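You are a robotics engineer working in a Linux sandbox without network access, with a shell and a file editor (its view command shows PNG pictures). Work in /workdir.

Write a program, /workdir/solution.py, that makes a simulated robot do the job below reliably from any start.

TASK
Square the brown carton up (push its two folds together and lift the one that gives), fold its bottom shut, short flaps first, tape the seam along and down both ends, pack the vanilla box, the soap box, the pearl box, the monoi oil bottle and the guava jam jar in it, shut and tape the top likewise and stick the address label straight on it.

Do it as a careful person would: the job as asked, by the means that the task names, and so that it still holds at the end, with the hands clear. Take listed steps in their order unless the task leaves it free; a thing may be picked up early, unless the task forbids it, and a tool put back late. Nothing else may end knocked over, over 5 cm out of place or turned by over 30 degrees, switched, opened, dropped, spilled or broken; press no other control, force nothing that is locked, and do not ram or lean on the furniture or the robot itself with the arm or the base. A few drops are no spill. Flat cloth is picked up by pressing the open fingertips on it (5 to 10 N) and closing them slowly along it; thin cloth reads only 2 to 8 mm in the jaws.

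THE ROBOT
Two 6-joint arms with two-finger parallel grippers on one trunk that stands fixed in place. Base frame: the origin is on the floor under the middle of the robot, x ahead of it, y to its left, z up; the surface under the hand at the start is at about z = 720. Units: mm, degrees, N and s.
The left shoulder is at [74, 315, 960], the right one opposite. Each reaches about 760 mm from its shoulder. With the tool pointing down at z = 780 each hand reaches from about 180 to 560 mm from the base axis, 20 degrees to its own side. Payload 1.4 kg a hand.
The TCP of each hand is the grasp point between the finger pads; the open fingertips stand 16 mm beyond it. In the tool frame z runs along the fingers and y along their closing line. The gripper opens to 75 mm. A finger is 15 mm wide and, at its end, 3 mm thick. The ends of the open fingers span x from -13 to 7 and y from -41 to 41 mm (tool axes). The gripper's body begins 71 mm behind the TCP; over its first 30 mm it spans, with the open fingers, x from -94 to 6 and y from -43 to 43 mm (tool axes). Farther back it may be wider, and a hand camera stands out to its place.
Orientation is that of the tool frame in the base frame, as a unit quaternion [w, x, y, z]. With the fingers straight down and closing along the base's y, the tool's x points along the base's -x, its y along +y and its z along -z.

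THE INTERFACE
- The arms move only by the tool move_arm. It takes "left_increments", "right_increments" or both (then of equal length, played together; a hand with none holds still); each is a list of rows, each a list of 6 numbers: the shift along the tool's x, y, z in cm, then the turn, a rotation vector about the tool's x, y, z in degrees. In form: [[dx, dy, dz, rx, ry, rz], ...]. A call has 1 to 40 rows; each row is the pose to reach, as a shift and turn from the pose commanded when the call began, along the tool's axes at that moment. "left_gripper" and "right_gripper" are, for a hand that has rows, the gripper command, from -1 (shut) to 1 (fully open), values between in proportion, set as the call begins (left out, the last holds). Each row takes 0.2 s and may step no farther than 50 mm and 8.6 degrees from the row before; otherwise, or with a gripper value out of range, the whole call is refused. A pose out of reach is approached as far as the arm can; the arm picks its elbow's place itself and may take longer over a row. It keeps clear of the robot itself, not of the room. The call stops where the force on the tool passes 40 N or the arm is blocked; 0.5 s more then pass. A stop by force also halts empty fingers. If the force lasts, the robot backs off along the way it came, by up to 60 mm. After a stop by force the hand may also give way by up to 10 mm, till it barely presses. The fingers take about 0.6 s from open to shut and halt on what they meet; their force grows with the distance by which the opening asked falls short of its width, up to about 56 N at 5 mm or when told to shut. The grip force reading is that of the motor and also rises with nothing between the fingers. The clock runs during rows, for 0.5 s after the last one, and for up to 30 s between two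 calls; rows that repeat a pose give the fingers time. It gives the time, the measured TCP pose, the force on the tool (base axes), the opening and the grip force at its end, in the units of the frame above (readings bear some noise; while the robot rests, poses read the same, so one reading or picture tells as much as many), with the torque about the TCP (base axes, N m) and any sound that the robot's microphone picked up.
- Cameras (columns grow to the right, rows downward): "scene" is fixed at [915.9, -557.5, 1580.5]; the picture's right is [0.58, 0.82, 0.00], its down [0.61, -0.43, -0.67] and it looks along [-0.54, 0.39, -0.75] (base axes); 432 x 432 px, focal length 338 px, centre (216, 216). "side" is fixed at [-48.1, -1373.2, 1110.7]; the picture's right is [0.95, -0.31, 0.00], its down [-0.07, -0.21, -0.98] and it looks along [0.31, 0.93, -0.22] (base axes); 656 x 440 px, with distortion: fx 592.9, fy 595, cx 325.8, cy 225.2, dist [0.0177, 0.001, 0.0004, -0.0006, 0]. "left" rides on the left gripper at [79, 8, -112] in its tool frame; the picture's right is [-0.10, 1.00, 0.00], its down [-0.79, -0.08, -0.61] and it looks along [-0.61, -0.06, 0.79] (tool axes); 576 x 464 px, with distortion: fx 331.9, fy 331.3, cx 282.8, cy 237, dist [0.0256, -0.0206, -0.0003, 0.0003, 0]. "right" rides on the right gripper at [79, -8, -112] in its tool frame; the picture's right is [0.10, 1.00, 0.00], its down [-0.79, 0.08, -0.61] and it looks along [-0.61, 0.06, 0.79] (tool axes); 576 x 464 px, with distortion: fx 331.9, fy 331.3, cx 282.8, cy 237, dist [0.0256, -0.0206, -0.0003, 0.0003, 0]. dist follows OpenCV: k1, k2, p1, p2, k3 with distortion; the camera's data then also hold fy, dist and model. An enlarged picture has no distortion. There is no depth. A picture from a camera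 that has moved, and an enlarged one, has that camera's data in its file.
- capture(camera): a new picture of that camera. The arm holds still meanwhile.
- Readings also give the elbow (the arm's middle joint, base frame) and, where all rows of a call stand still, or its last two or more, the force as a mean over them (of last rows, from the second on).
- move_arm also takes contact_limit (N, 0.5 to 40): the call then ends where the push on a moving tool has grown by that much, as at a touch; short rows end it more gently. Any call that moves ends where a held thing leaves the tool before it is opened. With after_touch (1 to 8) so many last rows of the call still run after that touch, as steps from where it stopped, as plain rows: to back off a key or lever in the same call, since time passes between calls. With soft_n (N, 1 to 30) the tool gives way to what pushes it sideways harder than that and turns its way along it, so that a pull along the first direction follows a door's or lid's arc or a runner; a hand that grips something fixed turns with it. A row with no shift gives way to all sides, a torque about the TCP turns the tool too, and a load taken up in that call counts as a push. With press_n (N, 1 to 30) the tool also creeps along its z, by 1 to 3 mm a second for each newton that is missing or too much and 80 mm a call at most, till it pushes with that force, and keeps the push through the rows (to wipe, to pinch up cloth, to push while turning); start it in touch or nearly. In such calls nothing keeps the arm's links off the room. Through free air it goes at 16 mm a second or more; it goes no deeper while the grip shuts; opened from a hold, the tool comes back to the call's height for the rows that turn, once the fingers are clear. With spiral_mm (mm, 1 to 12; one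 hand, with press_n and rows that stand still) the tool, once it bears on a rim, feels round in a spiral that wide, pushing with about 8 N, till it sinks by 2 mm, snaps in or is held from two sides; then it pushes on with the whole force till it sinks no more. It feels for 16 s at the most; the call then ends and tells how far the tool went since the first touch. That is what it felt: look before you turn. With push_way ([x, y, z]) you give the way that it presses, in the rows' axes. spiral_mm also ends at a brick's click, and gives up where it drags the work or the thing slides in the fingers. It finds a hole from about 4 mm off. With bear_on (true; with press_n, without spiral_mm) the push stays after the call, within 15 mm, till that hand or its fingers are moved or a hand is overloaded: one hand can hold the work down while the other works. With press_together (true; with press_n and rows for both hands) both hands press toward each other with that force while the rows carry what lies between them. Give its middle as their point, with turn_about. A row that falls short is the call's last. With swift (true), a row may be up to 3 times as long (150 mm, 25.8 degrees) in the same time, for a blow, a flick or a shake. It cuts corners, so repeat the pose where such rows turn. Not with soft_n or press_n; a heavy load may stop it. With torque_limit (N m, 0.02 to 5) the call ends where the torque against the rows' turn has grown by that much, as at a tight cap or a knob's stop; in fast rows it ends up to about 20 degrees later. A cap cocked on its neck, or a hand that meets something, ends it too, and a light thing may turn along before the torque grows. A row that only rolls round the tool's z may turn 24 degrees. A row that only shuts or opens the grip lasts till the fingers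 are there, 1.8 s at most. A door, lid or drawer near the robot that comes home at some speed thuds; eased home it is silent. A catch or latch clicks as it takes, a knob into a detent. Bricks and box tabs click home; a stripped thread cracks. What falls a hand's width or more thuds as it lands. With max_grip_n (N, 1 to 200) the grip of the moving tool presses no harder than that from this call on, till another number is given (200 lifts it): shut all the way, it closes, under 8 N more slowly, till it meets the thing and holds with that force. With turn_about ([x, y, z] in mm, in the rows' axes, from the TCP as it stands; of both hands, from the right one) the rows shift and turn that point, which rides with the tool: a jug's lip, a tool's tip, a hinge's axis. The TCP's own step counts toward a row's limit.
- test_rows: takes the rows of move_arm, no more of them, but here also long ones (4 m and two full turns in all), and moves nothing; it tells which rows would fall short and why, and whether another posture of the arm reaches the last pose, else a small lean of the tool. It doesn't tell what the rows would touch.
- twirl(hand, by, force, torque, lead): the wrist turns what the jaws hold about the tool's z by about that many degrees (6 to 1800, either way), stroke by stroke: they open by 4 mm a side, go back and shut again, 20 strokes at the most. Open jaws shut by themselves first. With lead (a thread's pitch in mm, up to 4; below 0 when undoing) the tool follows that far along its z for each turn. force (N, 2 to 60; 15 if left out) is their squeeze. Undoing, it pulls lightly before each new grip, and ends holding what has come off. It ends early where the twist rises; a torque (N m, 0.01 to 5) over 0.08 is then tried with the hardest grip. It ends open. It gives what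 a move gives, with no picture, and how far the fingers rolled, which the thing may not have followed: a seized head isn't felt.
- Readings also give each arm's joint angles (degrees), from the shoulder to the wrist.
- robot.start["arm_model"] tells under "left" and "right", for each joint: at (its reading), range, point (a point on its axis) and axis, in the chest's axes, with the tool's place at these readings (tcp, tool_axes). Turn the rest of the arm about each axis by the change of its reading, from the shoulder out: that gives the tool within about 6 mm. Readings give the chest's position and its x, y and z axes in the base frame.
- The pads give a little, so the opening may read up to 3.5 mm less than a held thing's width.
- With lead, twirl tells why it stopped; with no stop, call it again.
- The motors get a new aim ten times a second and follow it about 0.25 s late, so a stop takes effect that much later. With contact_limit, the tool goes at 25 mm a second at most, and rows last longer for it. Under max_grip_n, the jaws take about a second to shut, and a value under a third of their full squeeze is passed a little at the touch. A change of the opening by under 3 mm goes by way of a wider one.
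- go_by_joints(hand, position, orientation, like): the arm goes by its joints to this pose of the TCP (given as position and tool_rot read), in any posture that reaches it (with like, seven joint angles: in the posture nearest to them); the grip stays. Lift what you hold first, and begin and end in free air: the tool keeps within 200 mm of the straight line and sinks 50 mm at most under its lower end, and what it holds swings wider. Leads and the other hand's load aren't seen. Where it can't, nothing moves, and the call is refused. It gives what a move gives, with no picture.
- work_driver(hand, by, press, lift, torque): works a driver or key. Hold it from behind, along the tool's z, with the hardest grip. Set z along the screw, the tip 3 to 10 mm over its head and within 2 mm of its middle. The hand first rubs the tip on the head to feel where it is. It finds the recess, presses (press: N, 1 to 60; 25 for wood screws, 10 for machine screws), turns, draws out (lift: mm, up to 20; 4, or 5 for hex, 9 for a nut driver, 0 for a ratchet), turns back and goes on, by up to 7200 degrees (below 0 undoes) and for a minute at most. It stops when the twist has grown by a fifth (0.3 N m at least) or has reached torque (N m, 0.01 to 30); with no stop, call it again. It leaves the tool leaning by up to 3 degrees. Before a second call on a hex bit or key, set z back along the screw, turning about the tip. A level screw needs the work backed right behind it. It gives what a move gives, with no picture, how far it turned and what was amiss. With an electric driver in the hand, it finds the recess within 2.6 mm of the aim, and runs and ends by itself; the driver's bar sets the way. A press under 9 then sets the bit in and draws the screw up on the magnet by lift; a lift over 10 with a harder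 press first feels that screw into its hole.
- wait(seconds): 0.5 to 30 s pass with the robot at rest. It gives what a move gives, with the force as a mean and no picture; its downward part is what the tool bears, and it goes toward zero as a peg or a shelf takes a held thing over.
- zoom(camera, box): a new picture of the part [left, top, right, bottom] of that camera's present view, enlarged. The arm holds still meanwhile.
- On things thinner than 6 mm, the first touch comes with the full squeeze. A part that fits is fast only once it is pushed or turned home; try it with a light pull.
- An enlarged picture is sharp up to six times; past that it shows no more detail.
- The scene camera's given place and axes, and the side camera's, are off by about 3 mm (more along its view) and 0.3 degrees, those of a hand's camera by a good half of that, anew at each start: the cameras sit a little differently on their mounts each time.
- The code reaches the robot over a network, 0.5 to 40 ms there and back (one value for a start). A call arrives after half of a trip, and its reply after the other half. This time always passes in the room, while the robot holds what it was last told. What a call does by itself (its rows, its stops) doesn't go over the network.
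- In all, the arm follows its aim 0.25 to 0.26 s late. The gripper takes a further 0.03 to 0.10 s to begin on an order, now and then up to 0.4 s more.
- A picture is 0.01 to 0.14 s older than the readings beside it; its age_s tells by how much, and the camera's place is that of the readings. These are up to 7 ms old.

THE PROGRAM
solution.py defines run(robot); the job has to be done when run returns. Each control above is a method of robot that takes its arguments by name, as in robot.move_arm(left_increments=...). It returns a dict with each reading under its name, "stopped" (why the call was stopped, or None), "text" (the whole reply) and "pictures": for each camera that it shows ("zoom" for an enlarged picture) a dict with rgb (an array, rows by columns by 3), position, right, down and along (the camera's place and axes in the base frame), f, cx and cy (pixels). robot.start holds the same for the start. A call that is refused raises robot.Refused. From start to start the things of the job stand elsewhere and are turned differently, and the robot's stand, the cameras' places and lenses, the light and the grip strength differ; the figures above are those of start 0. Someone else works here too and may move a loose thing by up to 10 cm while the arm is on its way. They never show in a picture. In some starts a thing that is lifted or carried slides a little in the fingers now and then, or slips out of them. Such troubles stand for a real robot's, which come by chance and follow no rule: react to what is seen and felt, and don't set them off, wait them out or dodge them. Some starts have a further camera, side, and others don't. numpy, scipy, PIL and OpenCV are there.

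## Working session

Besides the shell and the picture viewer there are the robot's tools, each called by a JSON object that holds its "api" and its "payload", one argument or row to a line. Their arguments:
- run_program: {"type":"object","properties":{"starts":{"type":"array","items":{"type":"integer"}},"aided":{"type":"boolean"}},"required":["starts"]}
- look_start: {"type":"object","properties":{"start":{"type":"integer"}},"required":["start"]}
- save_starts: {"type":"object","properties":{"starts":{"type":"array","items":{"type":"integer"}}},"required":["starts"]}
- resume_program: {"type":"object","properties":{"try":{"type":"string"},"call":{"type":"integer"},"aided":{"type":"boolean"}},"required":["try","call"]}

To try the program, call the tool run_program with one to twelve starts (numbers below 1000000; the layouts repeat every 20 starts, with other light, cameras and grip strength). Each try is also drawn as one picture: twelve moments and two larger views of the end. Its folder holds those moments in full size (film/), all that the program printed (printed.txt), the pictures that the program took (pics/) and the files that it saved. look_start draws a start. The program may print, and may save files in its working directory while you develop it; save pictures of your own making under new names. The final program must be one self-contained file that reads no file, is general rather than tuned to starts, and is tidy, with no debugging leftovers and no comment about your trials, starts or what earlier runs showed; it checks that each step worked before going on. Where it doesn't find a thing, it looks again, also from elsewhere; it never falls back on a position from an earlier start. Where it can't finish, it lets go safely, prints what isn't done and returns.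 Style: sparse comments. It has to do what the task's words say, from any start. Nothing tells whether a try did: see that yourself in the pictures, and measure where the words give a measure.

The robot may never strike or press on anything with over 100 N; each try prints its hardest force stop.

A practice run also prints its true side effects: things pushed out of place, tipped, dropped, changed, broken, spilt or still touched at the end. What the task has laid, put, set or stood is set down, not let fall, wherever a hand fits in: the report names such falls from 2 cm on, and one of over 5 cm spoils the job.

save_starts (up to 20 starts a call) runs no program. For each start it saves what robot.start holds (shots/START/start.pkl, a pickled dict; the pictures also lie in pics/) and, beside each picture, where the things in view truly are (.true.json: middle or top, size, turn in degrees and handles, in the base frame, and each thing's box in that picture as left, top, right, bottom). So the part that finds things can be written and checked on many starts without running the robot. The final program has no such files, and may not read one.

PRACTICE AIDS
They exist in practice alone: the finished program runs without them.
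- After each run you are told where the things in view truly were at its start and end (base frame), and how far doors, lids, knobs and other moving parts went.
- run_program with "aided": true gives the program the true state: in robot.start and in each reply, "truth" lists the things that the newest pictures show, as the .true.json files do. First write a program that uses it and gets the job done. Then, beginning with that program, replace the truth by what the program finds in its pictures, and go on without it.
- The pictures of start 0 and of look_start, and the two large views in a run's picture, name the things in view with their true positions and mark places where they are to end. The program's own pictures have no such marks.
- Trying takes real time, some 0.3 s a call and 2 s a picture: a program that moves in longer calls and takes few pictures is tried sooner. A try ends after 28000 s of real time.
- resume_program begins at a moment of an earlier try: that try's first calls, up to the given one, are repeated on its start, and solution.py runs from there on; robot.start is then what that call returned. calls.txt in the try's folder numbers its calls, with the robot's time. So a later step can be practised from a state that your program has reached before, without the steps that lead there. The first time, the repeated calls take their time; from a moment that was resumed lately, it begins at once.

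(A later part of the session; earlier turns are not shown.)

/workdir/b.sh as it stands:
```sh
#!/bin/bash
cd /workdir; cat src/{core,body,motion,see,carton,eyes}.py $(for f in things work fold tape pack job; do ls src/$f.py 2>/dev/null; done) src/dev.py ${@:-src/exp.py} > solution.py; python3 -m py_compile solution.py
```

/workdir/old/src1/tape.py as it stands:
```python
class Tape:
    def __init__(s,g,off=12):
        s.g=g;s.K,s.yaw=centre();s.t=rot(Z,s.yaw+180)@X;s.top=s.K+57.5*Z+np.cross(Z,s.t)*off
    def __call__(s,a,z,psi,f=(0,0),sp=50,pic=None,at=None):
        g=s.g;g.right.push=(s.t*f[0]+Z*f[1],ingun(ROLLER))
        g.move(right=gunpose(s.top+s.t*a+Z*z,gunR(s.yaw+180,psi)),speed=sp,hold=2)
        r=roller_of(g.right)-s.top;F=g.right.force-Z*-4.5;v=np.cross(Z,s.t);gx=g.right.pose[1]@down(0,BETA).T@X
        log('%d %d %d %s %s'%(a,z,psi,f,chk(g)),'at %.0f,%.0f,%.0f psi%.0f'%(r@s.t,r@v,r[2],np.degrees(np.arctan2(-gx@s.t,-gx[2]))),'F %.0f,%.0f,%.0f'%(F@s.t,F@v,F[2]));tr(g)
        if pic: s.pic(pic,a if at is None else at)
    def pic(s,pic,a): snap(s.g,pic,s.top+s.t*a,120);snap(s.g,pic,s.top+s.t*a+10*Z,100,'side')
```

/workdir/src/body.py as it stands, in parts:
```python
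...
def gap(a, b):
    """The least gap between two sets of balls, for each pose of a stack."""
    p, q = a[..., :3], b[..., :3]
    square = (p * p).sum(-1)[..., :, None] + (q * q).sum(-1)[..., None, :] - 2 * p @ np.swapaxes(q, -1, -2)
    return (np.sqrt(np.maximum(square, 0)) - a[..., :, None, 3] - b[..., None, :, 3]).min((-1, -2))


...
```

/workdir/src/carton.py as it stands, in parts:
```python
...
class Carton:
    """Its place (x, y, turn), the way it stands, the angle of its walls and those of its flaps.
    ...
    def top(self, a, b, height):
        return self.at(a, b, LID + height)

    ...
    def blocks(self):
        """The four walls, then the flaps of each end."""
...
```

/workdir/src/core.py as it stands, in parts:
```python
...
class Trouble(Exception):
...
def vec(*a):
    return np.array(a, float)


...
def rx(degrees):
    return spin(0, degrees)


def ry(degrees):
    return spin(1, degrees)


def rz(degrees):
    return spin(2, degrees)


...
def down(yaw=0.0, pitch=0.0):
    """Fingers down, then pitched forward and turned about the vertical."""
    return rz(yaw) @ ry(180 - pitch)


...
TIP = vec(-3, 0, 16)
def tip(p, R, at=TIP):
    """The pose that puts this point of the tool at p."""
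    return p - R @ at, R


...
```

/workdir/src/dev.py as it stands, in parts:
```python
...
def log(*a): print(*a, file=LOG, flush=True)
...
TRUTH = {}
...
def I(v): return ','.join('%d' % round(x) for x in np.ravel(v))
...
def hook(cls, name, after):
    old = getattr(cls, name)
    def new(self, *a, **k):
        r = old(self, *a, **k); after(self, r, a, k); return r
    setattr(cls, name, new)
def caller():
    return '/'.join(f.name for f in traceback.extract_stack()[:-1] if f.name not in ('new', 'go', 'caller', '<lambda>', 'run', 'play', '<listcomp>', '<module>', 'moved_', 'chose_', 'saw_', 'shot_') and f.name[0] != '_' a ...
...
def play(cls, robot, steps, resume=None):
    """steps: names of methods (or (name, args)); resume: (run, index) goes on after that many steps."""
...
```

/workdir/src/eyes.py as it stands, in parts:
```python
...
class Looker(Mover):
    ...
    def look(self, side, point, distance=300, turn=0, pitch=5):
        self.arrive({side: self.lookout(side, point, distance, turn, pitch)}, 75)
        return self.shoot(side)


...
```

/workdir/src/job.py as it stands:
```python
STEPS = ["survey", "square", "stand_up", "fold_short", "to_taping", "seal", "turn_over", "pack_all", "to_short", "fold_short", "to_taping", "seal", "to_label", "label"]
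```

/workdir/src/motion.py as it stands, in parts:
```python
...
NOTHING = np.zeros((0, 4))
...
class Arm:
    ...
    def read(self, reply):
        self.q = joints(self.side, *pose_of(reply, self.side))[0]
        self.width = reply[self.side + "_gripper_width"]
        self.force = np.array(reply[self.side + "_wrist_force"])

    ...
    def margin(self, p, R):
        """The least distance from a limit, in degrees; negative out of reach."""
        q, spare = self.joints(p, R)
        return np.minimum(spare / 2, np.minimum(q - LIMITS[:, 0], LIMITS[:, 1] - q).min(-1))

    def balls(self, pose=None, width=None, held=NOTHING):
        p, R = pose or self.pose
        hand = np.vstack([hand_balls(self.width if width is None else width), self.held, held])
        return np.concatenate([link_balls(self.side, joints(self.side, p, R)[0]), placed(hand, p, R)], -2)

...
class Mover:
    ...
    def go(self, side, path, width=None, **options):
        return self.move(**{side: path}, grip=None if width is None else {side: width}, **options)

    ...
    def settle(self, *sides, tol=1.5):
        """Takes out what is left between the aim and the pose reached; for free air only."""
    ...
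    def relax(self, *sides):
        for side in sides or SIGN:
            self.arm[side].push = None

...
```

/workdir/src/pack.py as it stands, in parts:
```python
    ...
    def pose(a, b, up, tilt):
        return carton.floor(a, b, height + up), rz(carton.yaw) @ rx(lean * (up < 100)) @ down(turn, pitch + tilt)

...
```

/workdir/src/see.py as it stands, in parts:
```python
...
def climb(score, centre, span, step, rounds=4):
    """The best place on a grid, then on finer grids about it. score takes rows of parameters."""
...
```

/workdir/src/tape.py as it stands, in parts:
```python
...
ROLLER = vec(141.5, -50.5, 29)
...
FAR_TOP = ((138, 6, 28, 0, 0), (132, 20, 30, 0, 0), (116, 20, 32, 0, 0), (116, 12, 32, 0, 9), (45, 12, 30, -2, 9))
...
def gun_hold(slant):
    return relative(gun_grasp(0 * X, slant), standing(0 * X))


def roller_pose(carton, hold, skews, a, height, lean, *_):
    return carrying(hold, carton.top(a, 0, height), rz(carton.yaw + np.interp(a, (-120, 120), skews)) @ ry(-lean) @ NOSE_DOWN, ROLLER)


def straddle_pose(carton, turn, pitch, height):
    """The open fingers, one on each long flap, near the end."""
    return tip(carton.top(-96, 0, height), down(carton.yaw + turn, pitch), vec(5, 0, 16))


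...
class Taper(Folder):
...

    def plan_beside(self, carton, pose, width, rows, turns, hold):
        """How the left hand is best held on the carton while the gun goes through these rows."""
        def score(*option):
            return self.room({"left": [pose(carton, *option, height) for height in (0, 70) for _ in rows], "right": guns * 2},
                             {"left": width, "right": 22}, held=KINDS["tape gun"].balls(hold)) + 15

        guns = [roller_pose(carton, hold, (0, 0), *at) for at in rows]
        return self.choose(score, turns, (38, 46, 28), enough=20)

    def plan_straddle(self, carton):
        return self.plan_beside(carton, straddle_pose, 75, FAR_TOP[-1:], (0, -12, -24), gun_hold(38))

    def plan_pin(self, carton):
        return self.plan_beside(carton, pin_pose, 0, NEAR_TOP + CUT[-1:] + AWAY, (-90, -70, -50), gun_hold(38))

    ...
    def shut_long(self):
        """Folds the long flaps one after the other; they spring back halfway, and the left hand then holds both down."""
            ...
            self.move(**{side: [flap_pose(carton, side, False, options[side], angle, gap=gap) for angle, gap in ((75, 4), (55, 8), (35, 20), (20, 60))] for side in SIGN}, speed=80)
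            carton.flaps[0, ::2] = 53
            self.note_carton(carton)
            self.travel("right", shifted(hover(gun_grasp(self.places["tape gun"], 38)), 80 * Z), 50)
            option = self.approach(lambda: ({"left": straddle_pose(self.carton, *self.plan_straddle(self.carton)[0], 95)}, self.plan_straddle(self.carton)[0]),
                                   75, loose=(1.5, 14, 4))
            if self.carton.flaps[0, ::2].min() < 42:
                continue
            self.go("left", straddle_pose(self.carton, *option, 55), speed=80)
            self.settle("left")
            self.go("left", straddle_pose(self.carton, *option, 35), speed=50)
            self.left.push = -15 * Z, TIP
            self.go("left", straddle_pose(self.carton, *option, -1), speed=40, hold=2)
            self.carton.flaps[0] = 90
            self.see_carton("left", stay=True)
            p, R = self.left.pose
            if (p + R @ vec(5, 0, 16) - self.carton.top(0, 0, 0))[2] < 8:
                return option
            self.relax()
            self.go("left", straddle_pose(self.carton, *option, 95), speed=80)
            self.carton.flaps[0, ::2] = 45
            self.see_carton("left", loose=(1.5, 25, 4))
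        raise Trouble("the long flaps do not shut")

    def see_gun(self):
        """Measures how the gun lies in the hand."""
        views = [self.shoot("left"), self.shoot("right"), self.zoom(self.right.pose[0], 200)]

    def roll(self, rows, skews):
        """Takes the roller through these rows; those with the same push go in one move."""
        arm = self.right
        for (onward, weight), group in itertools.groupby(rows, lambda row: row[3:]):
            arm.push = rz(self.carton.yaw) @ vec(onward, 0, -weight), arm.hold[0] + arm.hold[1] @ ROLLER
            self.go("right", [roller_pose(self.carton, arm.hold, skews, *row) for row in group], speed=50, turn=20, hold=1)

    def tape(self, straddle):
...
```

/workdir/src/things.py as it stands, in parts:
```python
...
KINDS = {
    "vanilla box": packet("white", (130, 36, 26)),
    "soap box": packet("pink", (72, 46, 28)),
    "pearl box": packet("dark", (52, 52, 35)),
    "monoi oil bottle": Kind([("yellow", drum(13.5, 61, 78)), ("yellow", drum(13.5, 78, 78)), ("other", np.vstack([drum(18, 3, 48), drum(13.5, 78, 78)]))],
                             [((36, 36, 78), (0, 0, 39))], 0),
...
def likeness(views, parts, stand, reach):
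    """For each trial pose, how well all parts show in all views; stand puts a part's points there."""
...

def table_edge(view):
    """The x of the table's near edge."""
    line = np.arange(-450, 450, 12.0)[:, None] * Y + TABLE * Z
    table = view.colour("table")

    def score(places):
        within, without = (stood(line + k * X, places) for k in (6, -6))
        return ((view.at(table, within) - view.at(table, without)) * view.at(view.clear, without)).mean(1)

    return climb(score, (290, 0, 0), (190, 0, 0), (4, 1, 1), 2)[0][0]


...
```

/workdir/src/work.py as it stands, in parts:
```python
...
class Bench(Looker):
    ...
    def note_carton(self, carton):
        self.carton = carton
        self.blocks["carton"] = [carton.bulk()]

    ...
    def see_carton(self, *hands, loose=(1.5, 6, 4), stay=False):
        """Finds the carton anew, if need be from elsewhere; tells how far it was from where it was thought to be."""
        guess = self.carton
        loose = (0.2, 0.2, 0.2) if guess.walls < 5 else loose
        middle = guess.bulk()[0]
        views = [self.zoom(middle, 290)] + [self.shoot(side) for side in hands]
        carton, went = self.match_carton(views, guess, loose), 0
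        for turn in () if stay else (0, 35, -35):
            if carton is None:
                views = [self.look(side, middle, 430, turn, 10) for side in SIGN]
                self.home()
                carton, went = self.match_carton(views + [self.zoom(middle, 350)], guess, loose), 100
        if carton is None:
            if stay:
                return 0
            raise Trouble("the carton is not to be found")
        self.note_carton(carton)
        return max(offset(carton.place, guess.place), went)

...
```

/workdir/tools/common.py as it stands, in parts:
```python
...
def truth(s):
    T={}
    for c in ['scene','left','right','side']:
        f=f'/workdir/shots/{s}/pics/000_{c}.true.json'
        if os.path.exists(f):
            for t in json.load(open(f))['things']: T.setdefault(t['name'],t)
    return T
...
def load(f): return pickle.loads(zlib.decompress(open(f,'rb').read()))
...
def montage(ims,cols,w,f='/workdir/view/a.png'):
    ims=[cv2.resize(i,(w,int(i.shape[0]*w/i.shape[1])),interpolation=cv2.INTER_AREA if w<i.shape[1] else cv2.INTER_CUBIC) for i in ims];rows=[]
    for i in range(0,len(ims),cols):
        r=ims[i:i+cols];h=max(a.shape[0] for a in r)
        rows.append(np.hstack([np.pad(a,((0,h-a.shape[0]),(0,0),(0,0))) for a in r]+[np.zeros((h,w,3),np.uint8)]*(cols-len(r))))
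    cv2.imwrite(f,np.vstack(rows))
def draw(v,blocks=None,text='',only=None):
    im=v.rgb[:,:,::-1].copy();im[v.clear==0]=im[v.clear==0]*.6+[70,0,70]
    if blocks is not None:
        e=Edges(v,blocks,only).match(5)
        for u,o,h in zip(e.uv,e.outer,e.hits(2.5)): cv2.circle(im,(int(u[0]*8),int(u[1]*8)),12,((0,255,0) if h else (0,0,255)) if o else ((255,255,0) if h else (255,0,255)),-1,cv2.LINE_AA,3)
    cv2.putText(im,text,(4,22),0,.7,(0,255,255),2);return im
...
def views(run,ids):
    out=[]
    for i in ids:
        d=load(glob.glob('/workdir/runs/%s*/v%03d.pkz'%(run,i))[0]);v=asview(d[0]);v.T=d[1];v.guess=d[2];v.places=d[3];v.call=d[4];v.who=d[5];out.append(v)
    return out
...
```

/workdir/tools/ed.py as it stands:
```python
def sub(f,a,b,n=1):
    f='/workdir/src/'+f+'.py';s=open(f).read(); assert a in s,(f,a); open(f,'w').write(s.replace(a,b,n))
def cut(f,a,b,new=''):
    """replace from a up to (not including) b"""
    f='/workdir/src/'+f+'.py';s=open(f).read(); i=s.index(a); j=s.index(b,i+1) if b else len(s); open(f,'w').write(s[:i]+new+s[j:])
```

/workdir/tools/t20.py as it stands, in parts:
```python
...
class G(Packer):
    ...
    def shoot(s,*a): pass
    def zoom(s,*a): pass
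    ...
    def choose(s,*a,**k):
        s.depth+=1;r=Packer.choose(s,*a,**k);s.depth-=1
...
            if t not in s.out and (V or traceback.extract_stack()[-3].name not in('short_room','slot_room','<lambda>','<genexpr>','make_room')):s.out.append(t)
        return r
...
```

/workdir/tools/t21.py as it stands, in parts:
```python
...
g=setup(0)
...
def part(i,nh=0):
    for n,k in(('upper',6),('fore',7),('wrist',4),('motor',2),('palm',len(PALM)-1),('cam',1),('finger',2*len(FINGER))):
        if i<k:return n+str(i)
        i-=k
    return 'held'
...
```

View /workdir/view/a.png

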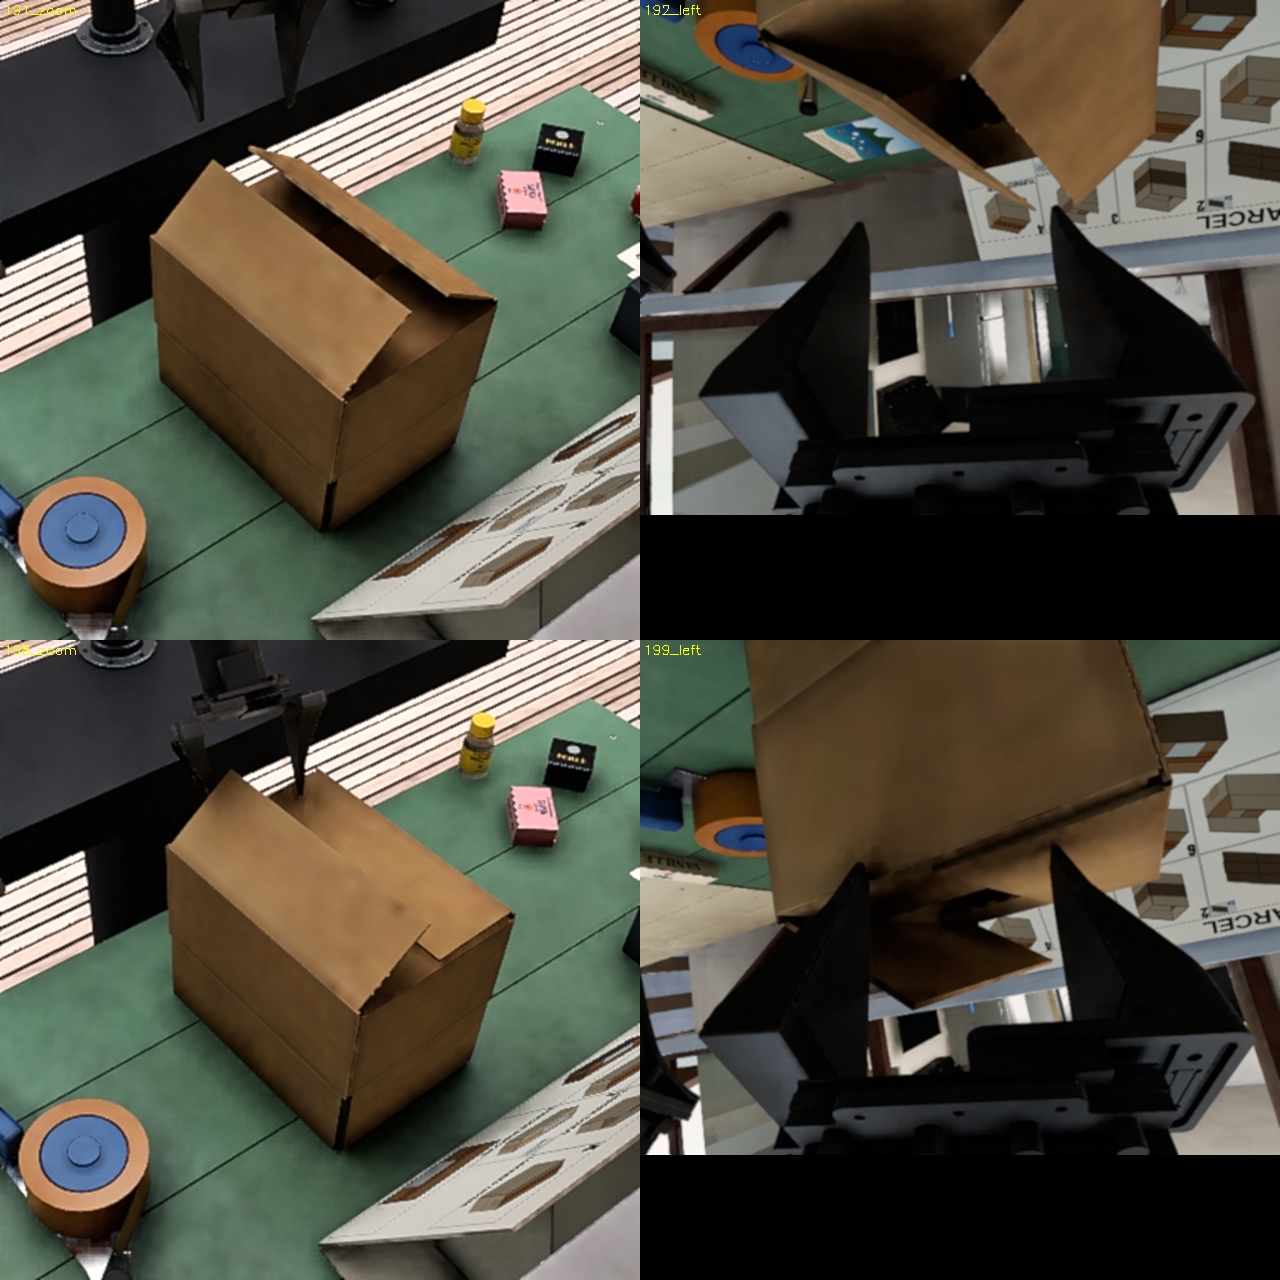

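```bash
cd /workdir; cat tools/t21.py; cat tools/fake.py | head -60; cat tools/t20.py
```

```text
import sys;sys.argv=sys.argv[:1];__name__='x';exec(open('tools/t20.py').read())
g=setup(0)
def show(side,path):
    for p in path:
        q,sp=g.arm[side].joints(*p);print(side[0],I(p[0]),'q',I(q),'spare %.0f'%sp,'m %.0f'%g.arm[side].margin(*p))
def part(i,nh=0):
    for n,k in(('upper',6),('fore',7),('wrist',4),('motor',2),('palm',len(PALM)-1),('cam',1),('finger',2*len(FINGER))):
        if i<k:return n+str(i)
        i-=k
    return 'held'
def why(s,paths,width=0,skip=("carton","table"),alone=False,also=(),held=NOTHING):
    out=[]
    for side,path in paths.items():
        P=stack(path);m=s.arm[side].margin(*P);k=m.argmin();q,sp=s.arm[side].joints(*path[k]);out.append((2.5*m[k],'reach %s#%d q%s sp%d'%(side[0],k,I(q),sp)))
        B=s.arm[side].balls(P,each(width,side),held if side==list(paths)[-1] else NOTHING)
        named=[(n,b) for n,bs in s.blocks.items() if n not in skip for b in bs]+[('also%d'%i,b) for i,b in enumerate(also)]
        for n,b in named:
            d=block_gap(B[:,6:,None,:],[b]);k,i=np.unravel_index(d.argmin(),d.shape);out.append((d.min(),'%s %s#%d %s'%(n,side[0],k,part(i+6))))
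        d=B[:,6:19+len(PALM),2]-B[:,6:19+len(PALM),3]-TABLE;out.append((d.min(),'table'))
    return ' | '.join('%d %s'%o for o in sorted(out)[:3])
"""Kinematic stand-in for the robot; the pictures are blank."""
class Fake:
    class Refused(Exception): pass
    def __init__(s,n):
        s.start=start(n);s.pose={k:pose_of(s.start,k) for k in SIGN};s.w={k:75 for k in SIGN};s.t=0;s.n=0;s.trace=[];s.hold={k:0 for k in SIGN}
    def reply(s):
        r=dict(text='',stopped=None,clock=s.t);s.n+=1
        for k,(p,R) in s.pose.items():
            x,y,z,w=Rotation.from_matrix(R).as_quat();r.update({k+'_position':p,k+'_tool_rot':[w,x,y,z],k+'_gripper_width':max(s.w[k],s.hold[k]),k+'_wrist_force':[0,0,0]})
        return r
    def wait(s,seconds): s.t+=seconds;return s.reply()
    def move_arm(s,**a):
        for k in SIGN:
            if k+'_increments' in a:
                rows=np.array(a[k+'_increments']);p,R=s.pose[k];s.pose[k]=p+R@rows[-1,:3]*10,R@from_rotvec(rows[-1,3:])
                assert len(rows)<=40
                if k+'_gripper' in a: s.w[k]=(a[k+'_gripper']+1)*37.5
        s.t+=.2*len(rows)+.5;return s.reply()
    def capture(s,camera): s.t+=0;return dict(pictures={camera:s.start['pictures'][camera]})
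    def zoom(s,camera,box): return dict(pictures={'zoom':s.start['pictures'][camera]})
"""offline feasibility: t20.py layouts [verbose]"""
exec(open('tools/common.py').read());exec(open('tools/fake.py').read())
import traceback
KN=pickle.load(open('tools/known.pkl','rb')) if os.path.exists('tools/known.pkl') else {}
V=len(sys.argv)>2
class G(Packer):
    def see_carton(s,*a,**k): s.note_carton(s.carton);return 0
    def see_thing(s,*a): return True
    def see_gun(s,*a): pass
    def shoot(s,*a): pass
    def zoom(s,*a): pass
    def grip(s,side,w,f=200):
        s.robot.hold[side]=s.expect if w==0 else 0;s.expect=3
        return Packer.grip(s,side,w,f)
    def pick(s,side,name,plan,opening,width,force): s.expect=width;Packer.pick(s,side,name,plan,opening,width,force)
    def drag(s,place,lift): s.out.append('drag'+I(place)+':%d'%s.plan_drag(place)[1]);Packer.drag(s,place,lift)
    def slide_flat(s,*a): s.out.append('slide'+I(a));Packer.slide_flat(s,*a)
    def restage(s,*a): Packer.restage(s,*a);s.out.append('restage '+a[1][:4]+I(s.places[a[1]]))
    def choose(s,*a,**k):
        s.depth+=1;r=Packer.choose(s,*a,**k);s.depth-=1
        if s.depth==0 and (V or r[1]<5) and not any(f.name in('short_room','slot_room','tape_room','plan_turn') for f in traceback.extract_stack()):
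            t='%s%s:%d'%(traceback.extract_stack()[-2].name.replace('plan_',''),'('+','.join(x[0] if isinstance(x,str) else str(x).replace(' ','') if isinstance(x,tuple) else '%d'%x for x in r[0])+')',r[1])
            if t not in s.out and (V or traceback.extract_stack()[-3].name not in('short_room','slot_room','<lambda>','<genexpr>','make_room')):s.out.append(t)
        return r
    def move(s,left=None,right=None,**k):
        r=Packer.move(s,left,right,**k)
        for n,p in(('left',left),('right',right)):
            if p is not None:
                m=s.arm[n].margin(*stack(p if isinstance(p,list) else [p])).min()
                if m<0:s.out.append('REACH %s %s %d'%([f.name for f in traceback.extract_stack() if f.name not in('go','move')][-1],n[0],m))
        g=gap(s.left.balls(s.left.aim),s.right.balls(s.right.aim))
        if g<33:s.out.append('GAP %s %d'%([f.name for f in traceback.extract_stack() if f.name not in('go','move')][-1],g))
        return r
def I(v): return ','.join('%d'%round(x) for x in np.ravel(v))
def setup(n):
    g=G(Fake(n));g.depth=0;g.expect=3;g.out=[];T=truth(n);v=g.masked(g.scene)
    g.edge=table_edge(v);g.note_carton(Carton(flat(T)))
    k=KN.get(n,{})
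    g.blocks['poster']=k.get('poster') or poster_blocks(poster_foot([v],vec(g.edge+390,g.carton.floor(0,-60,0)[1],0)))
    for name in KINDS:
        p=k.get(name,trueplace(T,name))
        if p is None:
            p,q=find([v],name,vec(g.edge+210,g.carton.floor(0,-60,0)[1]+(370 if name not in('tape gun','vanilla box') else -400),0),(220,260,180));g.out.append('?'+name[:4]+I(p)+' %.2f'%q)
        g.note(name,p)
    g.home();return g
if __name__=='__main__':
  for n in eval(sys.argv[1]):
    g=setup(n);t0=time.time();print('#',n,'edge %d'%g.edge,I(g.carton.place),*g.out)
    for st in STEPS[1:]:
        g.out=[];t=time.time()
        try: getattr(g,st)()
        except Trouble as e: print('  ',st,'TROUBLE',e,*g.out);break
        if V or g.out or time.time()-t>20: print('  ',st,I(g.carton.place),'cpu%d'%(time.time()-t),*g.out)
    print('   t%d calls %d cpu %d'%(g.robot.t,g.robot.n,time.time()-t0),flush=True)
```

```bash
cd /workdir; cat > /tmp/a.py <<'E'
exec(open('tools/t21.py').read())
c=Carton((430,-91,5),'legs',90);c.flaps[0]=90;g.note_carton(c);del g.blocks['tape gun']
hold=gun_hold(38)
def sp(a,turn,pitch,roll,h): return tip(c.top(a,0,h),rz(c.yaw+turn)@rx(roll)@down(0,pitch),vec(5,0,16))
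for ra,psi in ((45,30),(45,45),(45,60),(60,45)):
  gun=roller_pose(c,hold,(0,0),ra,12,psi)
  print('roller',ra,psi,'TCP',I(rz(-c.yaw)@(gun[0]-c.top(0,0,0))),'m %.0f'%g.right.margin(*gun))
  for a in (-60,-75,-90):
    print(' a',a,' | '.join(' '.join('%3d'%(gap(g.left.balls(sp(a,t,p,0,0),60),g.right.balls(gun,22,KINDS['tape gun'].balls(hold)))) +'/%2d'%min(g.left.margin(*sp(a,t,p,0,h)) for h in(0,70)) for p in (28,38,46,55)) for t in (0,-12,-24,-36)))
E
OMP_NUM_THREADS=1 python3 /tmp/a.py
```

```text
roller 45 30 TCP -21,5,193 m 23
 a -60 -30/-6  -4/ 5  22/15  43/26 | -36/ 0  -1/15  26/28  42/43 | -35/ 5   0/24  17/39  34/54 | -32/ 9  -2/29   9/46  25/65
 a -75 -21/-7   9/ 7  37/16  53/26 | -20/ 3  12/18  38/30  55/43 | -22/ 8  13/26  29/41  46/53 | -21/12   8/32  20/49  37/64
 a -90  -8/-8  25/ 9  50/17  63/27 |  -7/ 5  26/19  50/31  68/42 |  -6/10  27/28  41/43  59/51 |  -8/14  20/34  33/51  50/62
roller 45 45 TCP -65,5,170 m 23
 a -60 -35/-6 -41/ 5 -31/15  -5/26 | -44/ 0 -39/15 -17/28   8/43 | -45/ 5 -41/24 -28/39  -2/54 | -38/ 9 -41/29 -33/46  -1/65
 a -75 -36/-7 -35/ 7 -17/16   9/26 | -36/ 3 -31/18  -6/30  17/43 | -37/ 8 -35/26 -16/41   9/53 | -33/12 -44/32 -23/49   6/64
 a -90 -45/-8 -25/ 9  -2/17  18/27 | -48/ 5 -20/19   4/31  23/42 | -44/10 -24/28  -3/43  21/51 | -41/14 -33/34 -13/51  16/62
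roller 45 60 TCP -102,5,136 m 24
 a -60 -34/-6 -38/ 5 -41/15 -39/26 | -37/ 0 -39/15 -32/28 -36/43 | -35/ 5 -31/24 -21/39 -27/54 | -33/ 9 -31/29 -18/46 -19/65
 a -75 -33/-7 -37/ 7 -34/16 -38/26 | -34/ 3 -34/18 -28/30 -42/43 | -36/ 8 -28/26 -23/41 -35/53 | -39/12 -22/32 -22/49 -19/64
 a -90 -34/-8 -40/ 9 -39/17 -27/27 | -36/ 5 -35/19 -28/31 -30/42 | -36/10 -24/28 -24/43 -44/51 | -36/14 -22/34 -22/51 -17/62
roller 60 45 TCP -50,5,170 m 23
 a -60 -36/-6 -34/ 5 -18/15   8/26 | -36/ 0 -32/15  -7/28  17/43 | -36/ 5 -35/24 -17/39   8/54 | -33/ 9 -44/29 -23/46   6/65
 a -75 -46/-7 -25/ 7  -3/16  18/26 | -48/ 3 -20/18   4/30  23/43 | -44/ 8 -25/26  -5/41  20/53 | -40/12 -33/32 -14/49  15/64
 a -90 -38/-8 -12/ 9  12/17  25/27 | -37/ 5  -8/19  17/31  32/42 | -39/10 -13/28   6/43  33/51 | -43/14 -23/34  -3/51  26/62
```

```bash
cd /workdir; cat > /tmp/a.py <<'E'
exec(open('tools/common.py').read())
V=views('048',[73,74,75])
print(V[2].T['blue tape gun']);print([k for k in V[2].T])
montage([draw(v) for v in V],3,560)
E
python3 /tmp/a.py; cat src/see.py
```

```text
{'name': 'blue tape gun', 'centre': [563.0, -28.0, 1117.0], 'size': [307.0, 125.0, 58.0], 'yaw': -4.0, 'tilt': 90, 'foot_top_z': [952.0, 1283.0], 'handles': [[505.0, -24.0, 1193.0]], 'n': 240}
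['brown carton', 'vanilla box', 'brown carton inside', 'soap box', 'pearl box', 'monoi oil bottle', 'guava jam jar', 'address label', 'brown carton back bottom flap', 'brown carton front bottom flap', 'brown carton right bottom flap', 'brown carton left bottom flap', 'brown carton back wall', 'brown carton right wall', 'brown carton left wall', 'brown carton back top flap', 'blue tape gun', 'brown carton left top flap', 'brown carton front top flap', 'label feeder', 'brown carton right top flap']


# Seeing

def band(x, low, high, soft):
    return np.clip(np.minimum(x - low, high - x) / soft + 0.5, 0, 1)


COLOURS = {  # hue, saturation, value
    "table": ((95, 195), (0.11, 0.7), (0.1, 0.85)),
    "card": ((19, 49), (0.25, 0.8), (0.1, 0.93)),
    "tape": ((12, 36), (0.58, 2), (0.15, 2)),
    "blue": ((203, 238), (0.42, 2), (0.16, 2)),
    "pink": ((290, 372), (0.1, 0.65), (0.3, 2)),
    "yellow": ((38, 68), (0.35, 2), (0.3, 2)),
    "gold": ((26, 66), (0.3, 2), (0.15, 2)),
    "warm": ((340, 430), (0.4, 2), (0.08, 2)),
    "red": ((345, 378), (0.55, 2), (0.14, 2)),
    "white": ((-99, 999), (-1, 0.24), (0.6, 2)),
    "dark": ((-99, 999), (-1, 2), (-1, 0.2)),
}


class View:
    """A picture without distortion, with its camera's place and a mask of what the robot hides."""

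    def __init__(self, picture, name):
        self.name = name
        self.rgb = np.ascontiguousarray(picture["rgb"][..., :3])
        self.f = vec(picture["f"], picture.get("fy", picture["f"]))
        self.c = vec(picture["cx"], picture["cy"]) - 0.5
        if picture.get("dist") is not None:
            K = np.array([[self.f[0], 0, self.c[0]], [0, self.f[1], self.c[1]], [0, 0, 1]])
            self.rgb = cv2.undistort(self.rgb, K, np.array(picture["dist"], float))
        self.p = np.array(picture["position"], float)
        self.R = Rotation.from_matrix(np.column_stack([picture[k] for k in ("right", "down", "along")])).as_matrix()
        self.size = vec(*self.rgb.shape[1::-1])
        self.clear = np.zeros(self.rgb.shape[:2], np.uint8)
        self.clear[4:-4, 4:-4] = 1
        self.maps = {}

    def project(self, points, pose=None):
        p, R = pose or (self.p, self.R)
        d = (points - p) @ R
        return d[..., :2] / np.maximum(d[..., 2:], 1) * self.f + self.c

    def ray(self, uv):
        return unit(np.concatenate([(uv - self.c) / self.f, np.ones_like(uv[..., :1])], -1) @ self.R.T)

    def on_level(self, uv, z):
        ray = self.ray(np.asarray(uv, float))
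        return self.p + ray * (z - self.p[2]) / np.minimum(ray[..., 2:], -0.02)

    def scale(self, point):
        """Pixels to the millimetre."""
        return self.f[0] / max((point - self.p) @ self.R[:, 2], 1)

    def outline(self, points):
        return cv2.convexHull(np.int32(np.clip(self.project(points), -3000, 3000)))

    def hide(self, points, rim=0):
        if ((points - self.p) @ self.R[:, 2]).max() > 5:
            cv2.fillConvexPoly(self.clear, self.outline(points), 0)
            if rim:
                cv2.polylines(self.clear, [self.outline(points)], True, 0, 2 * rim)

    def hide_balls(self, balls):
        depth = (balls[:, :3] - self.p) @ self.R[:, 2]
        for uv, r, d in zip(self.project(balls[:, :3]), balls[:, 3] + 9, depth):
            if d > r and abs(uv).max() < 3000:
                cv2.circle(self.clear, (int(uv[0]), int(uv[1])), int(1.1 * self.f[0] * r / d), 0, -1)

    def colour(self, name):
        return colour(cv2.GaussianBlur(self.rgb, (0, 0), 0.8), name)

    def soft(self, name, blur):
        """A blurred map of a colour, and beside it the mask."""
        if (name, blur) not in self.maps:
            self.maps[name, blur] = np.dstack([cv2.GaussianBlur(self.colour(name), (0, 0), blur), np.float32(self.clear)])
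        return self.maps[name, blur]

    def at(self, image, points):
        uv = np.rint(self.project(points)).astype(int)
        return image[np.clip(uv[..., 1], 0, len(image) - 1), np.clip(uv[..., 0], 0, image.shape[1] - 1)]


def colour(rgb, name):
    if name == "other":
        return 1 - colour(rgb, "table")
    h, s, v = np.moveaxis(cv2.cvtColor(np.float32(rgb) / 255, cv2.COLOR_RGB2HSV), -1, 0)
    hue, saturation, value = COLOURS[name]
    h = np.where(h + 360 < hue[1] + 10, h + 360, h) if 360 < hue[1] < 500 else h
    return band(h, *hue, 8) * band(s, *saturation, 0.08) * band(v, *value, 0.06)


def climb(score, centre, span, step, rounds=4):
    """The best place on a grid, then on finer grids about it. score takes rows of parameters."""
    centre, step = np.array(centre, float), np.array(step, float)
    counts = np.ceil(np.divide(span, step))
    for _ in range(rounds):
        grid = centre + np.array(list(itertools.product(*(np.arange(-n, n + 1) for n in counts)))) * step
        values = np.concatenate([score(grid[k:k + 2000]) for k in range(0, len(grid), 2000)])
        centre = grid[values > values.max() - 0.002].mean(0) if counts.max() <= 2 else grid[values.argmax()]
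        counts, step = np.minimum(counts, 2), step / 2
    return centre, values.max()


def stood(points, places):
    """Points of a thing, for rows of x, y and turn."""
    return np.einsum("nij,mj->nmi", rz(places[:, 2]), points) + (places * [1, 1, 0])[:, None]


def cast(blocks, origin, rays):
    """Distance along each ray to the first block, and the normal there."""
    centre, R, half = (np.array(part) for part in zip(*blocks))
    o = np.einsum("bi,bij->bj", origin - centre, R)
    d = np.einsum("ni,bij->nbj", rays, R) + 1e-9
    near, far = (-np.sign(d) * half - o) / d, (np.sign(d) * half - o) / d
    t = np.where((near.max(-1) < far.min(-1)) & (near.max(-1) > 0), near.max(-1), 1e5)
    rows, first = np.arange(len(rays)), t.argmin(1)
    face = near[rows, first].argmax(-1)
    return t[rows, first], R[first, :, face] * -np.sign(d[rows, first, face])[:, None]


class Edges:
    """Points on the edges of some blocks that a view shows, and where the picture has them."""

    def __init__(self, view, blocks, only=None, spacing=11):
        self.view = view
        index, local, along, outward = [], [], [], []
        for n, (centre, R, half) in enumerate(blocks):
            eye = (view.p - centre) @ R
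            for k, si, sj in itertools.product(range(3), (-1, 1), (-1, 1)) if only is None or n in only else ():
                i, j = (k + 1) % 3, (k + 2) % 3
                if half[k] > 10 and (si * eye[i] > half[i]) != (sj * eye[j] > half[j]):
                    points = np.zeros((int(2 * half[k] / spacing), 3))
                    points[:, i], points[:, j], points[:, k] = si * half[i], sj * half[j], np.linspace(6 - half[k], half[k] - 6, len(points))
                    local.append(points)
                    index += [n] * len(points)
                    along += [R[:, k]] * len(points)
                    outward += [si * R[:, i] + sj * R[:, j]] * len(points)
        self.index, self.local, along = np.array(index), np.vstack(local), np.array(along)
        points = self.points(blocks)
        distance = np.linalg.norm(points - view.p, axis=1)
        out = unit(np.cross(along, points - view.p))
        out *= np.sign((out * outward).sum(1))[:, None]
        rays = [unit(points + k * out - view.p) for k in (-5, 0.4, 5)]
        (t0, n0), (t1, _), (t2, n2) = (cast(blocks, view.p, r) for r in rays)
        outer = (t2 > 1e4) & (t1 > 1e4)
        crease = (t0 < 1e4) & (t2 < 1e4) & (((n0 * n2).sum(1) < 0.8) | (abs(((rays[2] * t2[:, None] - rays[0] * t0[:, None]) * n0).sum(1)) > 7))
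        uv = view.project(points)
        tangent = view.project(points + along) - uv
        normal = unit(np.column_stack([-tangent[:, 1], tangent[:, 0]]))
        normal *= np.sign(((view.project(points + out) - uv) * normal).sum(1))[:, None]
        keep = (t1 > distance - 4) & (outer | crease) & (view.at(view.clear, points) > 0) & ((points - view.p) @ view.R[:, 2] > 40)
        self.index, self.local, self.uv, self.normal, self.outer = (a[keep] for a in (self.index, self.local, uv, normal, outer))
        self.step = np.linalg.norm(tangent[keep], axis=1)

    def points(self, blocks):
        centre, R = stack([block[:2] for block in blocks])
        return centre[self.index] + np.einsum("nij,nj->ni", R[self.index], self.local)

    def match(self, reach):
        """Looks along each normal for the step from cardboard to something else, or between two faces."""
        self.weight = self.found = self.offset = np.zeros(len(self.uv))
        if not len(self.uv):
            return self
        s = np.arange(-int(reach) - 5, int(reach) + 6, dtype=float)
        line = self.uv[:, None] + s[:, None] * self.normal[:, None]
        beside = (self.normal[:, ::-1] * [1, -1] * self.step[:, None])[:, None]
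        rgb = np.mean([cv2.remap(self.view.rgb, np.float32(line + k * beside), None, cv2.INTER_LINEAR) for k in (-4, -2, 0, 2, 4)], 0)
        clear = cv2.remap(self.view.clear, np.float32(line), None, cv2.INTER_NEAREST)
        slope = np.linalg.norm(gaussian_filter1d(rgb, 0.9, axis=1, order=1), axis=2)[:, 4:-4]
        contrast = slope / (gaussian_filter1d(rgb.max(2), 2, axis=1)[:, 4:-4] + 25)
        card = colour(rgb, "card")
        inside, outside = (card[:, :-8] + card[:, 2:-6]) / 2, (card[:, 8:] + card[:, 6:-2]) / 2
        kind = np.where(self.outer[:, None], inside * (1 - 0.85 * outside), 0.5 * np.maximum(inside, outside) * (reach < 8))
        peak = (slope >= np.roll(slope, 1, 1)) & (slope > np.roll(slope, -1, 1))
        strength = (contrast ** 2 / (contrast ** 2 + 0.04 ** 2) * kind * peak * clear[:, :-8] * clear[:, 8:])[:, 1:-1]
        rows, k = np.arange(len(strength)), (strength * np.exp(-(s[5:-5] / reach) ** 2)).argmax(1)
        a, b, c = (slope[rows, k + i] for i in range(3))
        self.offset = s[k + 5] + np.clip(0.5 * (a - c) / (a - 2 * b + c - 1e-9), -0.5, 0.5)
        self.weight = strength[rows, k]
        self.found = (self.uv * self.normal).sum(1) + self.offset
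        return self

    def miss(self, blocks, pose=None):
        return (self.view.project(self.points(blocks), pose) * self.normal).sum(1) - self.found

    def hits(self, within):
        return (self.weight > 0.15) & (abs(self.offset) < within)


def solve(miss, weight, x, origin, spread, soft, rounds=3):
    """Robust least squares with a prior; gives the parameters and their information matrix."""
    x = np.array(x, float)
    for _ in range(rounds):
        r = miss(x)
        J = np.column_stack([(miss(x + 0.02 * e) - r) / 0.02 for e in np.eye(len(x))])
        w = weight / (soft ** 2 + r ** 2)
        H = J.T @ (w[:, None] * J)
        x -= np.linalg.solve(H + np.diag(spread ** -2.0), J.T @ (w * r) + (x - origin) / spread ** 2)
    return x, H


def nudged(pose, by):
    return pose[0] + by[:3], from_rotvec(by[3:]) @ pose[1]


def difference(a, b):
    return np.r_[a[0] - b[0], rotvec(a[1] @ b[1].T)]
```

View /workdir/view/a.png

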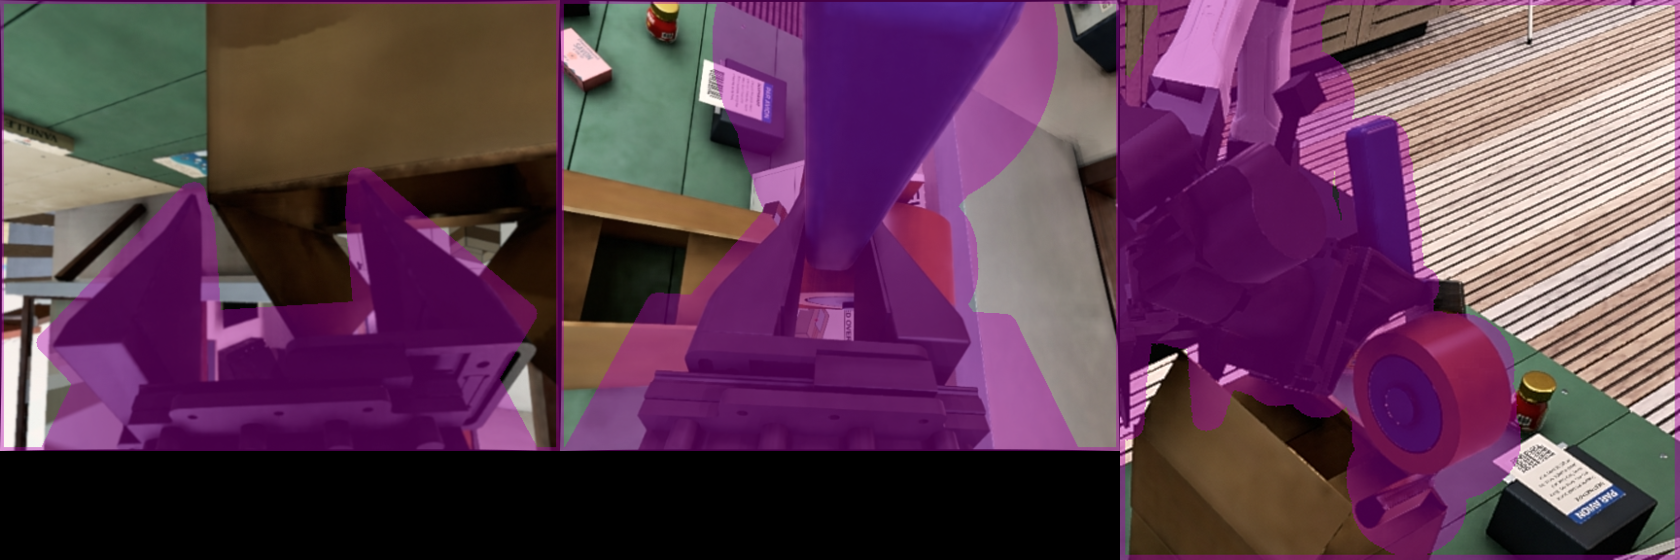

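```bash
cd /workdir; cat tools/ed.py; cat > /tmp/e.py <<'E'
exec(open('tools/ed.py').read())
sub('src/tape.py','''    return tip(carton.top(-96, 0, height), down(carton.yaw + turn, pitch), vec(5, 0, 16))''','''    return tip(carton.top(-76, 0, height), down(carton.yaw + turn, pitch), vec(6, 0, 16))''')
sub('src/tape.py','''    def plan_beside(self, carton, pose, width, rows, turns, hold):''','''    def plan_beside(self, carton, pose, width, rows, turns, pitches):''')
sub('src/tape.py','''        guns = [roller_pose(carton, hold, (0, 0), *at) for at in rows]
        return self.choose(score, turns, (38, 46, 28), enough=20)''','''        hold = gun_hold(38)
        guns = [roller_pose(carton, hold, (0, 0), *at) for at in rows]
        return self.choose(score, turns, pitches, enough=34)''')
sub('src/tape.py','straddle_pose, 75, FAR_TOP[-1:], (0, -12, -24), gun_hold(38))','straddle_pose, 60, FAR_TOP[-1:], (0, -10), (50, 55))')
sub('src/tape.py','(-90, -70, -50), gun_hold(38))','(-90, -70, -50), (38, 46, 28))')
cut('src/tape.py','''            self.go("left", straddle_pose(self.carton, *option, 55), speed=80)''','''    def roll(self''','''            self.go("left", straddle_pose(self.carton, *option, 55), speed=80)
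            self.settle("left")
            for height, width, weight in ((38, 75, 0), (25, 75, 5), (12, 66, 10), (0, 58, 15)):
                self.left.push = -weight * Z, TIP
                self.go("left", straddle_pose(self.carton, *option, height), width, speed=35, hold=1)
            self.carton.flaps[0] = 90
            if self.see_carton("left", loose=(1.5, 14, 4), stay=True) < 15 and self.carton.flaps[0, ::2].min() > 82:
                return option
            self.relax()
            self.go("left", straddle_pose(self.carton, *option, 95), speed=80)
            self.carton.flaps[0, ::2] = 50
            self.see_carton("left", loose=(1.5, 25, 4))
        raise Trouble("the long flaps do not shut")

    def see_gun(self):
        """Measures how the gun lies in the hand, where it sags and may have slid; tells how well that fits."""
        arm, kind = self.right, KINDS["tape gun"]
        arm.held = NOTHING
        arm.hold, quality = find_held([self.shoot("left"), self.zoom(arm.pose[0], 230)], kind, arm.pose, arm.hold)
        arm.held = kind.balls(arm.hold)
        return quality

''')
sub('src/work.py','''            if stay:
                return 0
''','''            if stay:
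                return np.inf
''')
sub('src/things.py','''def table_edge(view):''','''def find_held(views, kind, pose, hold):
    """How a thing lies between the fingers, in which it may have slid and swung, and how well that fits."""
    def holds(rows):
        return ry(rows[:, 2]) @ hold[0] + rows[:, :1] * X + rows[:, 1:2] * Z, ry(rows[:, 2]) @ hold[1]

    def score(reach):
        def value(rows):
            p, R = holds(rows)
            p, R = pose[0] + p @ pose[1].T, pose[1] @ R
            return likeness(views, kind.parts, lambda points: np.einsum("nij,mj->nmi", R, points) + p[:, None], reach) - ((rows / (90, 90, 70)) ** 2).sum(1)
        return value

    row = climb(score(4), (0, 0, 0), (16, 16, 12), (4, 4, 2), 1)[0]
    row, quality = climb(score(2), row, (4, 4, 2), (2, 2, 1), 3)
    return tuple(part[0] for part in holds(row[None])), quality


def table_edge(view):''')
E
python3 /tmp/e.py; cat > src/exp.py <<'E'
def gun_(g,r,a,k):
    t=TRUTH.get('blue tape gun')
    if t and g.right.hold and ('roll' in caller() or 'tape' in caller() and len(g.right.held)):
        p,R=g.right.pose;p,R=p+R@g.right.hold[0],R@g.right.hold[1];B=rz(-g.carton.yaw)
        log('      roller',I(B@(p+R@ROLLER-g.carton.top(0,0,0))),'true-model c',I(B@(t['centre']-p-R@vec(0,0,29))),'h',I(B@(t['handles'][0]-p-R@vec(-92,-17,29))))
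hook(Mover,'move',gun_)
hook(Taper,'see_gun',lambda g,r,a,k:(log('  see_gun %.2f'%r),gun_(g,r,a,k)))
def long_(g): g.straddle=g.shut_long()
def tape_(g): g.tape(g.straddle);g.zoom(g.carton.top(0,0,0),170);g.look('right',g.carton.top(-60,0,0),330,0,25)
def run(robot):
    g=play(Packer,robot,STEPS[:5]+[long_,tape_],resume=('048_start0',5))
E
./b.sh; cat > /tmp/a.py <<'E'
exec(open('tools/common.py').read())
for s in (0,1,5):
  t=truth(s).get('blue tape gun')
  if t: print(t, rz(-t['yaw'])@(vec(*t['handles'][0])-t['centre']))
E
python3 /tmp/a.py; sed -n 1,3p runs/048_start0/calls.txt;  grep -n "^13[0-1]\b" runs/048_start0/calls.txt | cut -c1-200
```

```text
def sub(f,a,b,n=1):
    f='/workdir/src/'+f+'.py';s=open(f).read(); assert a in s,(f,a); open(f,'w').write(s.replace(a,b,n))
def cut(f,a,b,new=''):
    """replace from a up to (not including) b"""
    f='/workdir/src/'+f+'.py';s=open(f).read(); i=s.index(a); j=s.index(b,i+1) if b else len(s); open(f,'w').write(s[:i]+new+s[j:])
1 1.5 s move_arm
2 4.2 s move_arm
3 4.2 s zoom
130:130 250.0 s capture
131:131 253.8 s move_armTraceback (most recent call last):
  File "/tmp/e.py", line 2, in <module>
    sub('src/tape.py','''    return tip(carton.top(-96, 0, height), down(carton.yaw + turn, pitch), vec(5, 0, 16))''','''    return tip(carton.top(-76, 0, height), down(carton.yaw + turn, pitch), vec(6, 0, 16))''')
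    ~~~^^^^^^^^^^^^^^^^^^^^^^^^^^^^^^^^^^^^^^^^^^^^^^^^^^^^^^^^^^^^^^^^^^^^^^^^^^^^^^^^^^^^^^^^^^^^^^^^^^^^^^^^^^^^^^^^^^^^^^^^^^^^^^^^^^^^^^^^^^^^^^^^^^^^^^^^^^^^^^^^^^^^^^^^^^^^^^^^^^^^^^^^^^^^^^^^^^^^^^^^^^^^^^^
  File "<string>", line 2, in sub
FileNotFoundError: [Errno 2] No such file or directory: '/workdir/src/src/tape.py.py'
```

```bash
cd /workdir; sed -i "s#'src/\([a-z]*\)\.py'#'\1'#" /tmp/e.py; python3 /tmp/e.py && ./b.sh && grep -n "def see_gun" -A8 src/tape.py | head -12; python3 -c "
exec(open('tools/common.py').read())
t=views('048',[75])[0].T['blue tape gun'];print(t)
import glob
for f in sorted(glob.glob('runs/048_start0/v*.pkz'))[:1]:
    t=load(f)[1].get('blue tape gun');print(t, rz(-t['yaw'])@(vec(*t['handles'][0])-t['centre']))
"; cat src/exp.py | tail -4
```

```text
124:    def see_gun(self):
125-        """Measures how the gun lies in the hand, where it sags and may have slid; tells how well that fits."""
126-        arm, kind = self.right, KINDS["tape gun"]
127-        arm.held = NOTHING
128-        arm.hold, quality = find_held([self.shoot("left"), self.zoom(arm.pose[0], 230)], kind, arm.pose, arm.hold)
129-        arm.held = kind.balls(arm.hold)
130-        return quality
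131-
132-    def roll(self, rows, skews):
{'name': 'blue tape gun', 'centre': [563.0, -28.0, 1117.0], 'size': [307.0, 125.0, 58.0], 'yaw': -4.0, 'tilt': 90, 'foot_top_z': [952.0, 1283.0], 'handles': [[505.0, -24.0, 1193.0]], 'n': 240}
{'name': 'blue tape gun', 'centre': [424.0, -371.0, 749.0], 'size': [307.0, 125.0, 58.0], 'yaw': 10.0, 'tilt': 0, 'foot_top_z': [720.0, 778.0], 'handles': [[335.0, -404.0, 749.0]], 'n': 85} [-93.4 -17.    0. ]
def long_(g): g.straddle=g.shut_long()
def tape_(g): g.tape(g.straddle);g.zoom(g.carton.top(0,0,0),170);g.look('right',g.carton.top(-60,0,0),330,0,25)
def run(robot):
    g=play(Packer,robot,STEPS[:5]+[long_,tape_],resume=('048_start0',5))
```

```bash
cd /workdir; sed -i 's/vec(-92,-17,29)/vec(-93.4,-17,29)/' src/exp.py; ./b.sh
```

```text
(no output)
```

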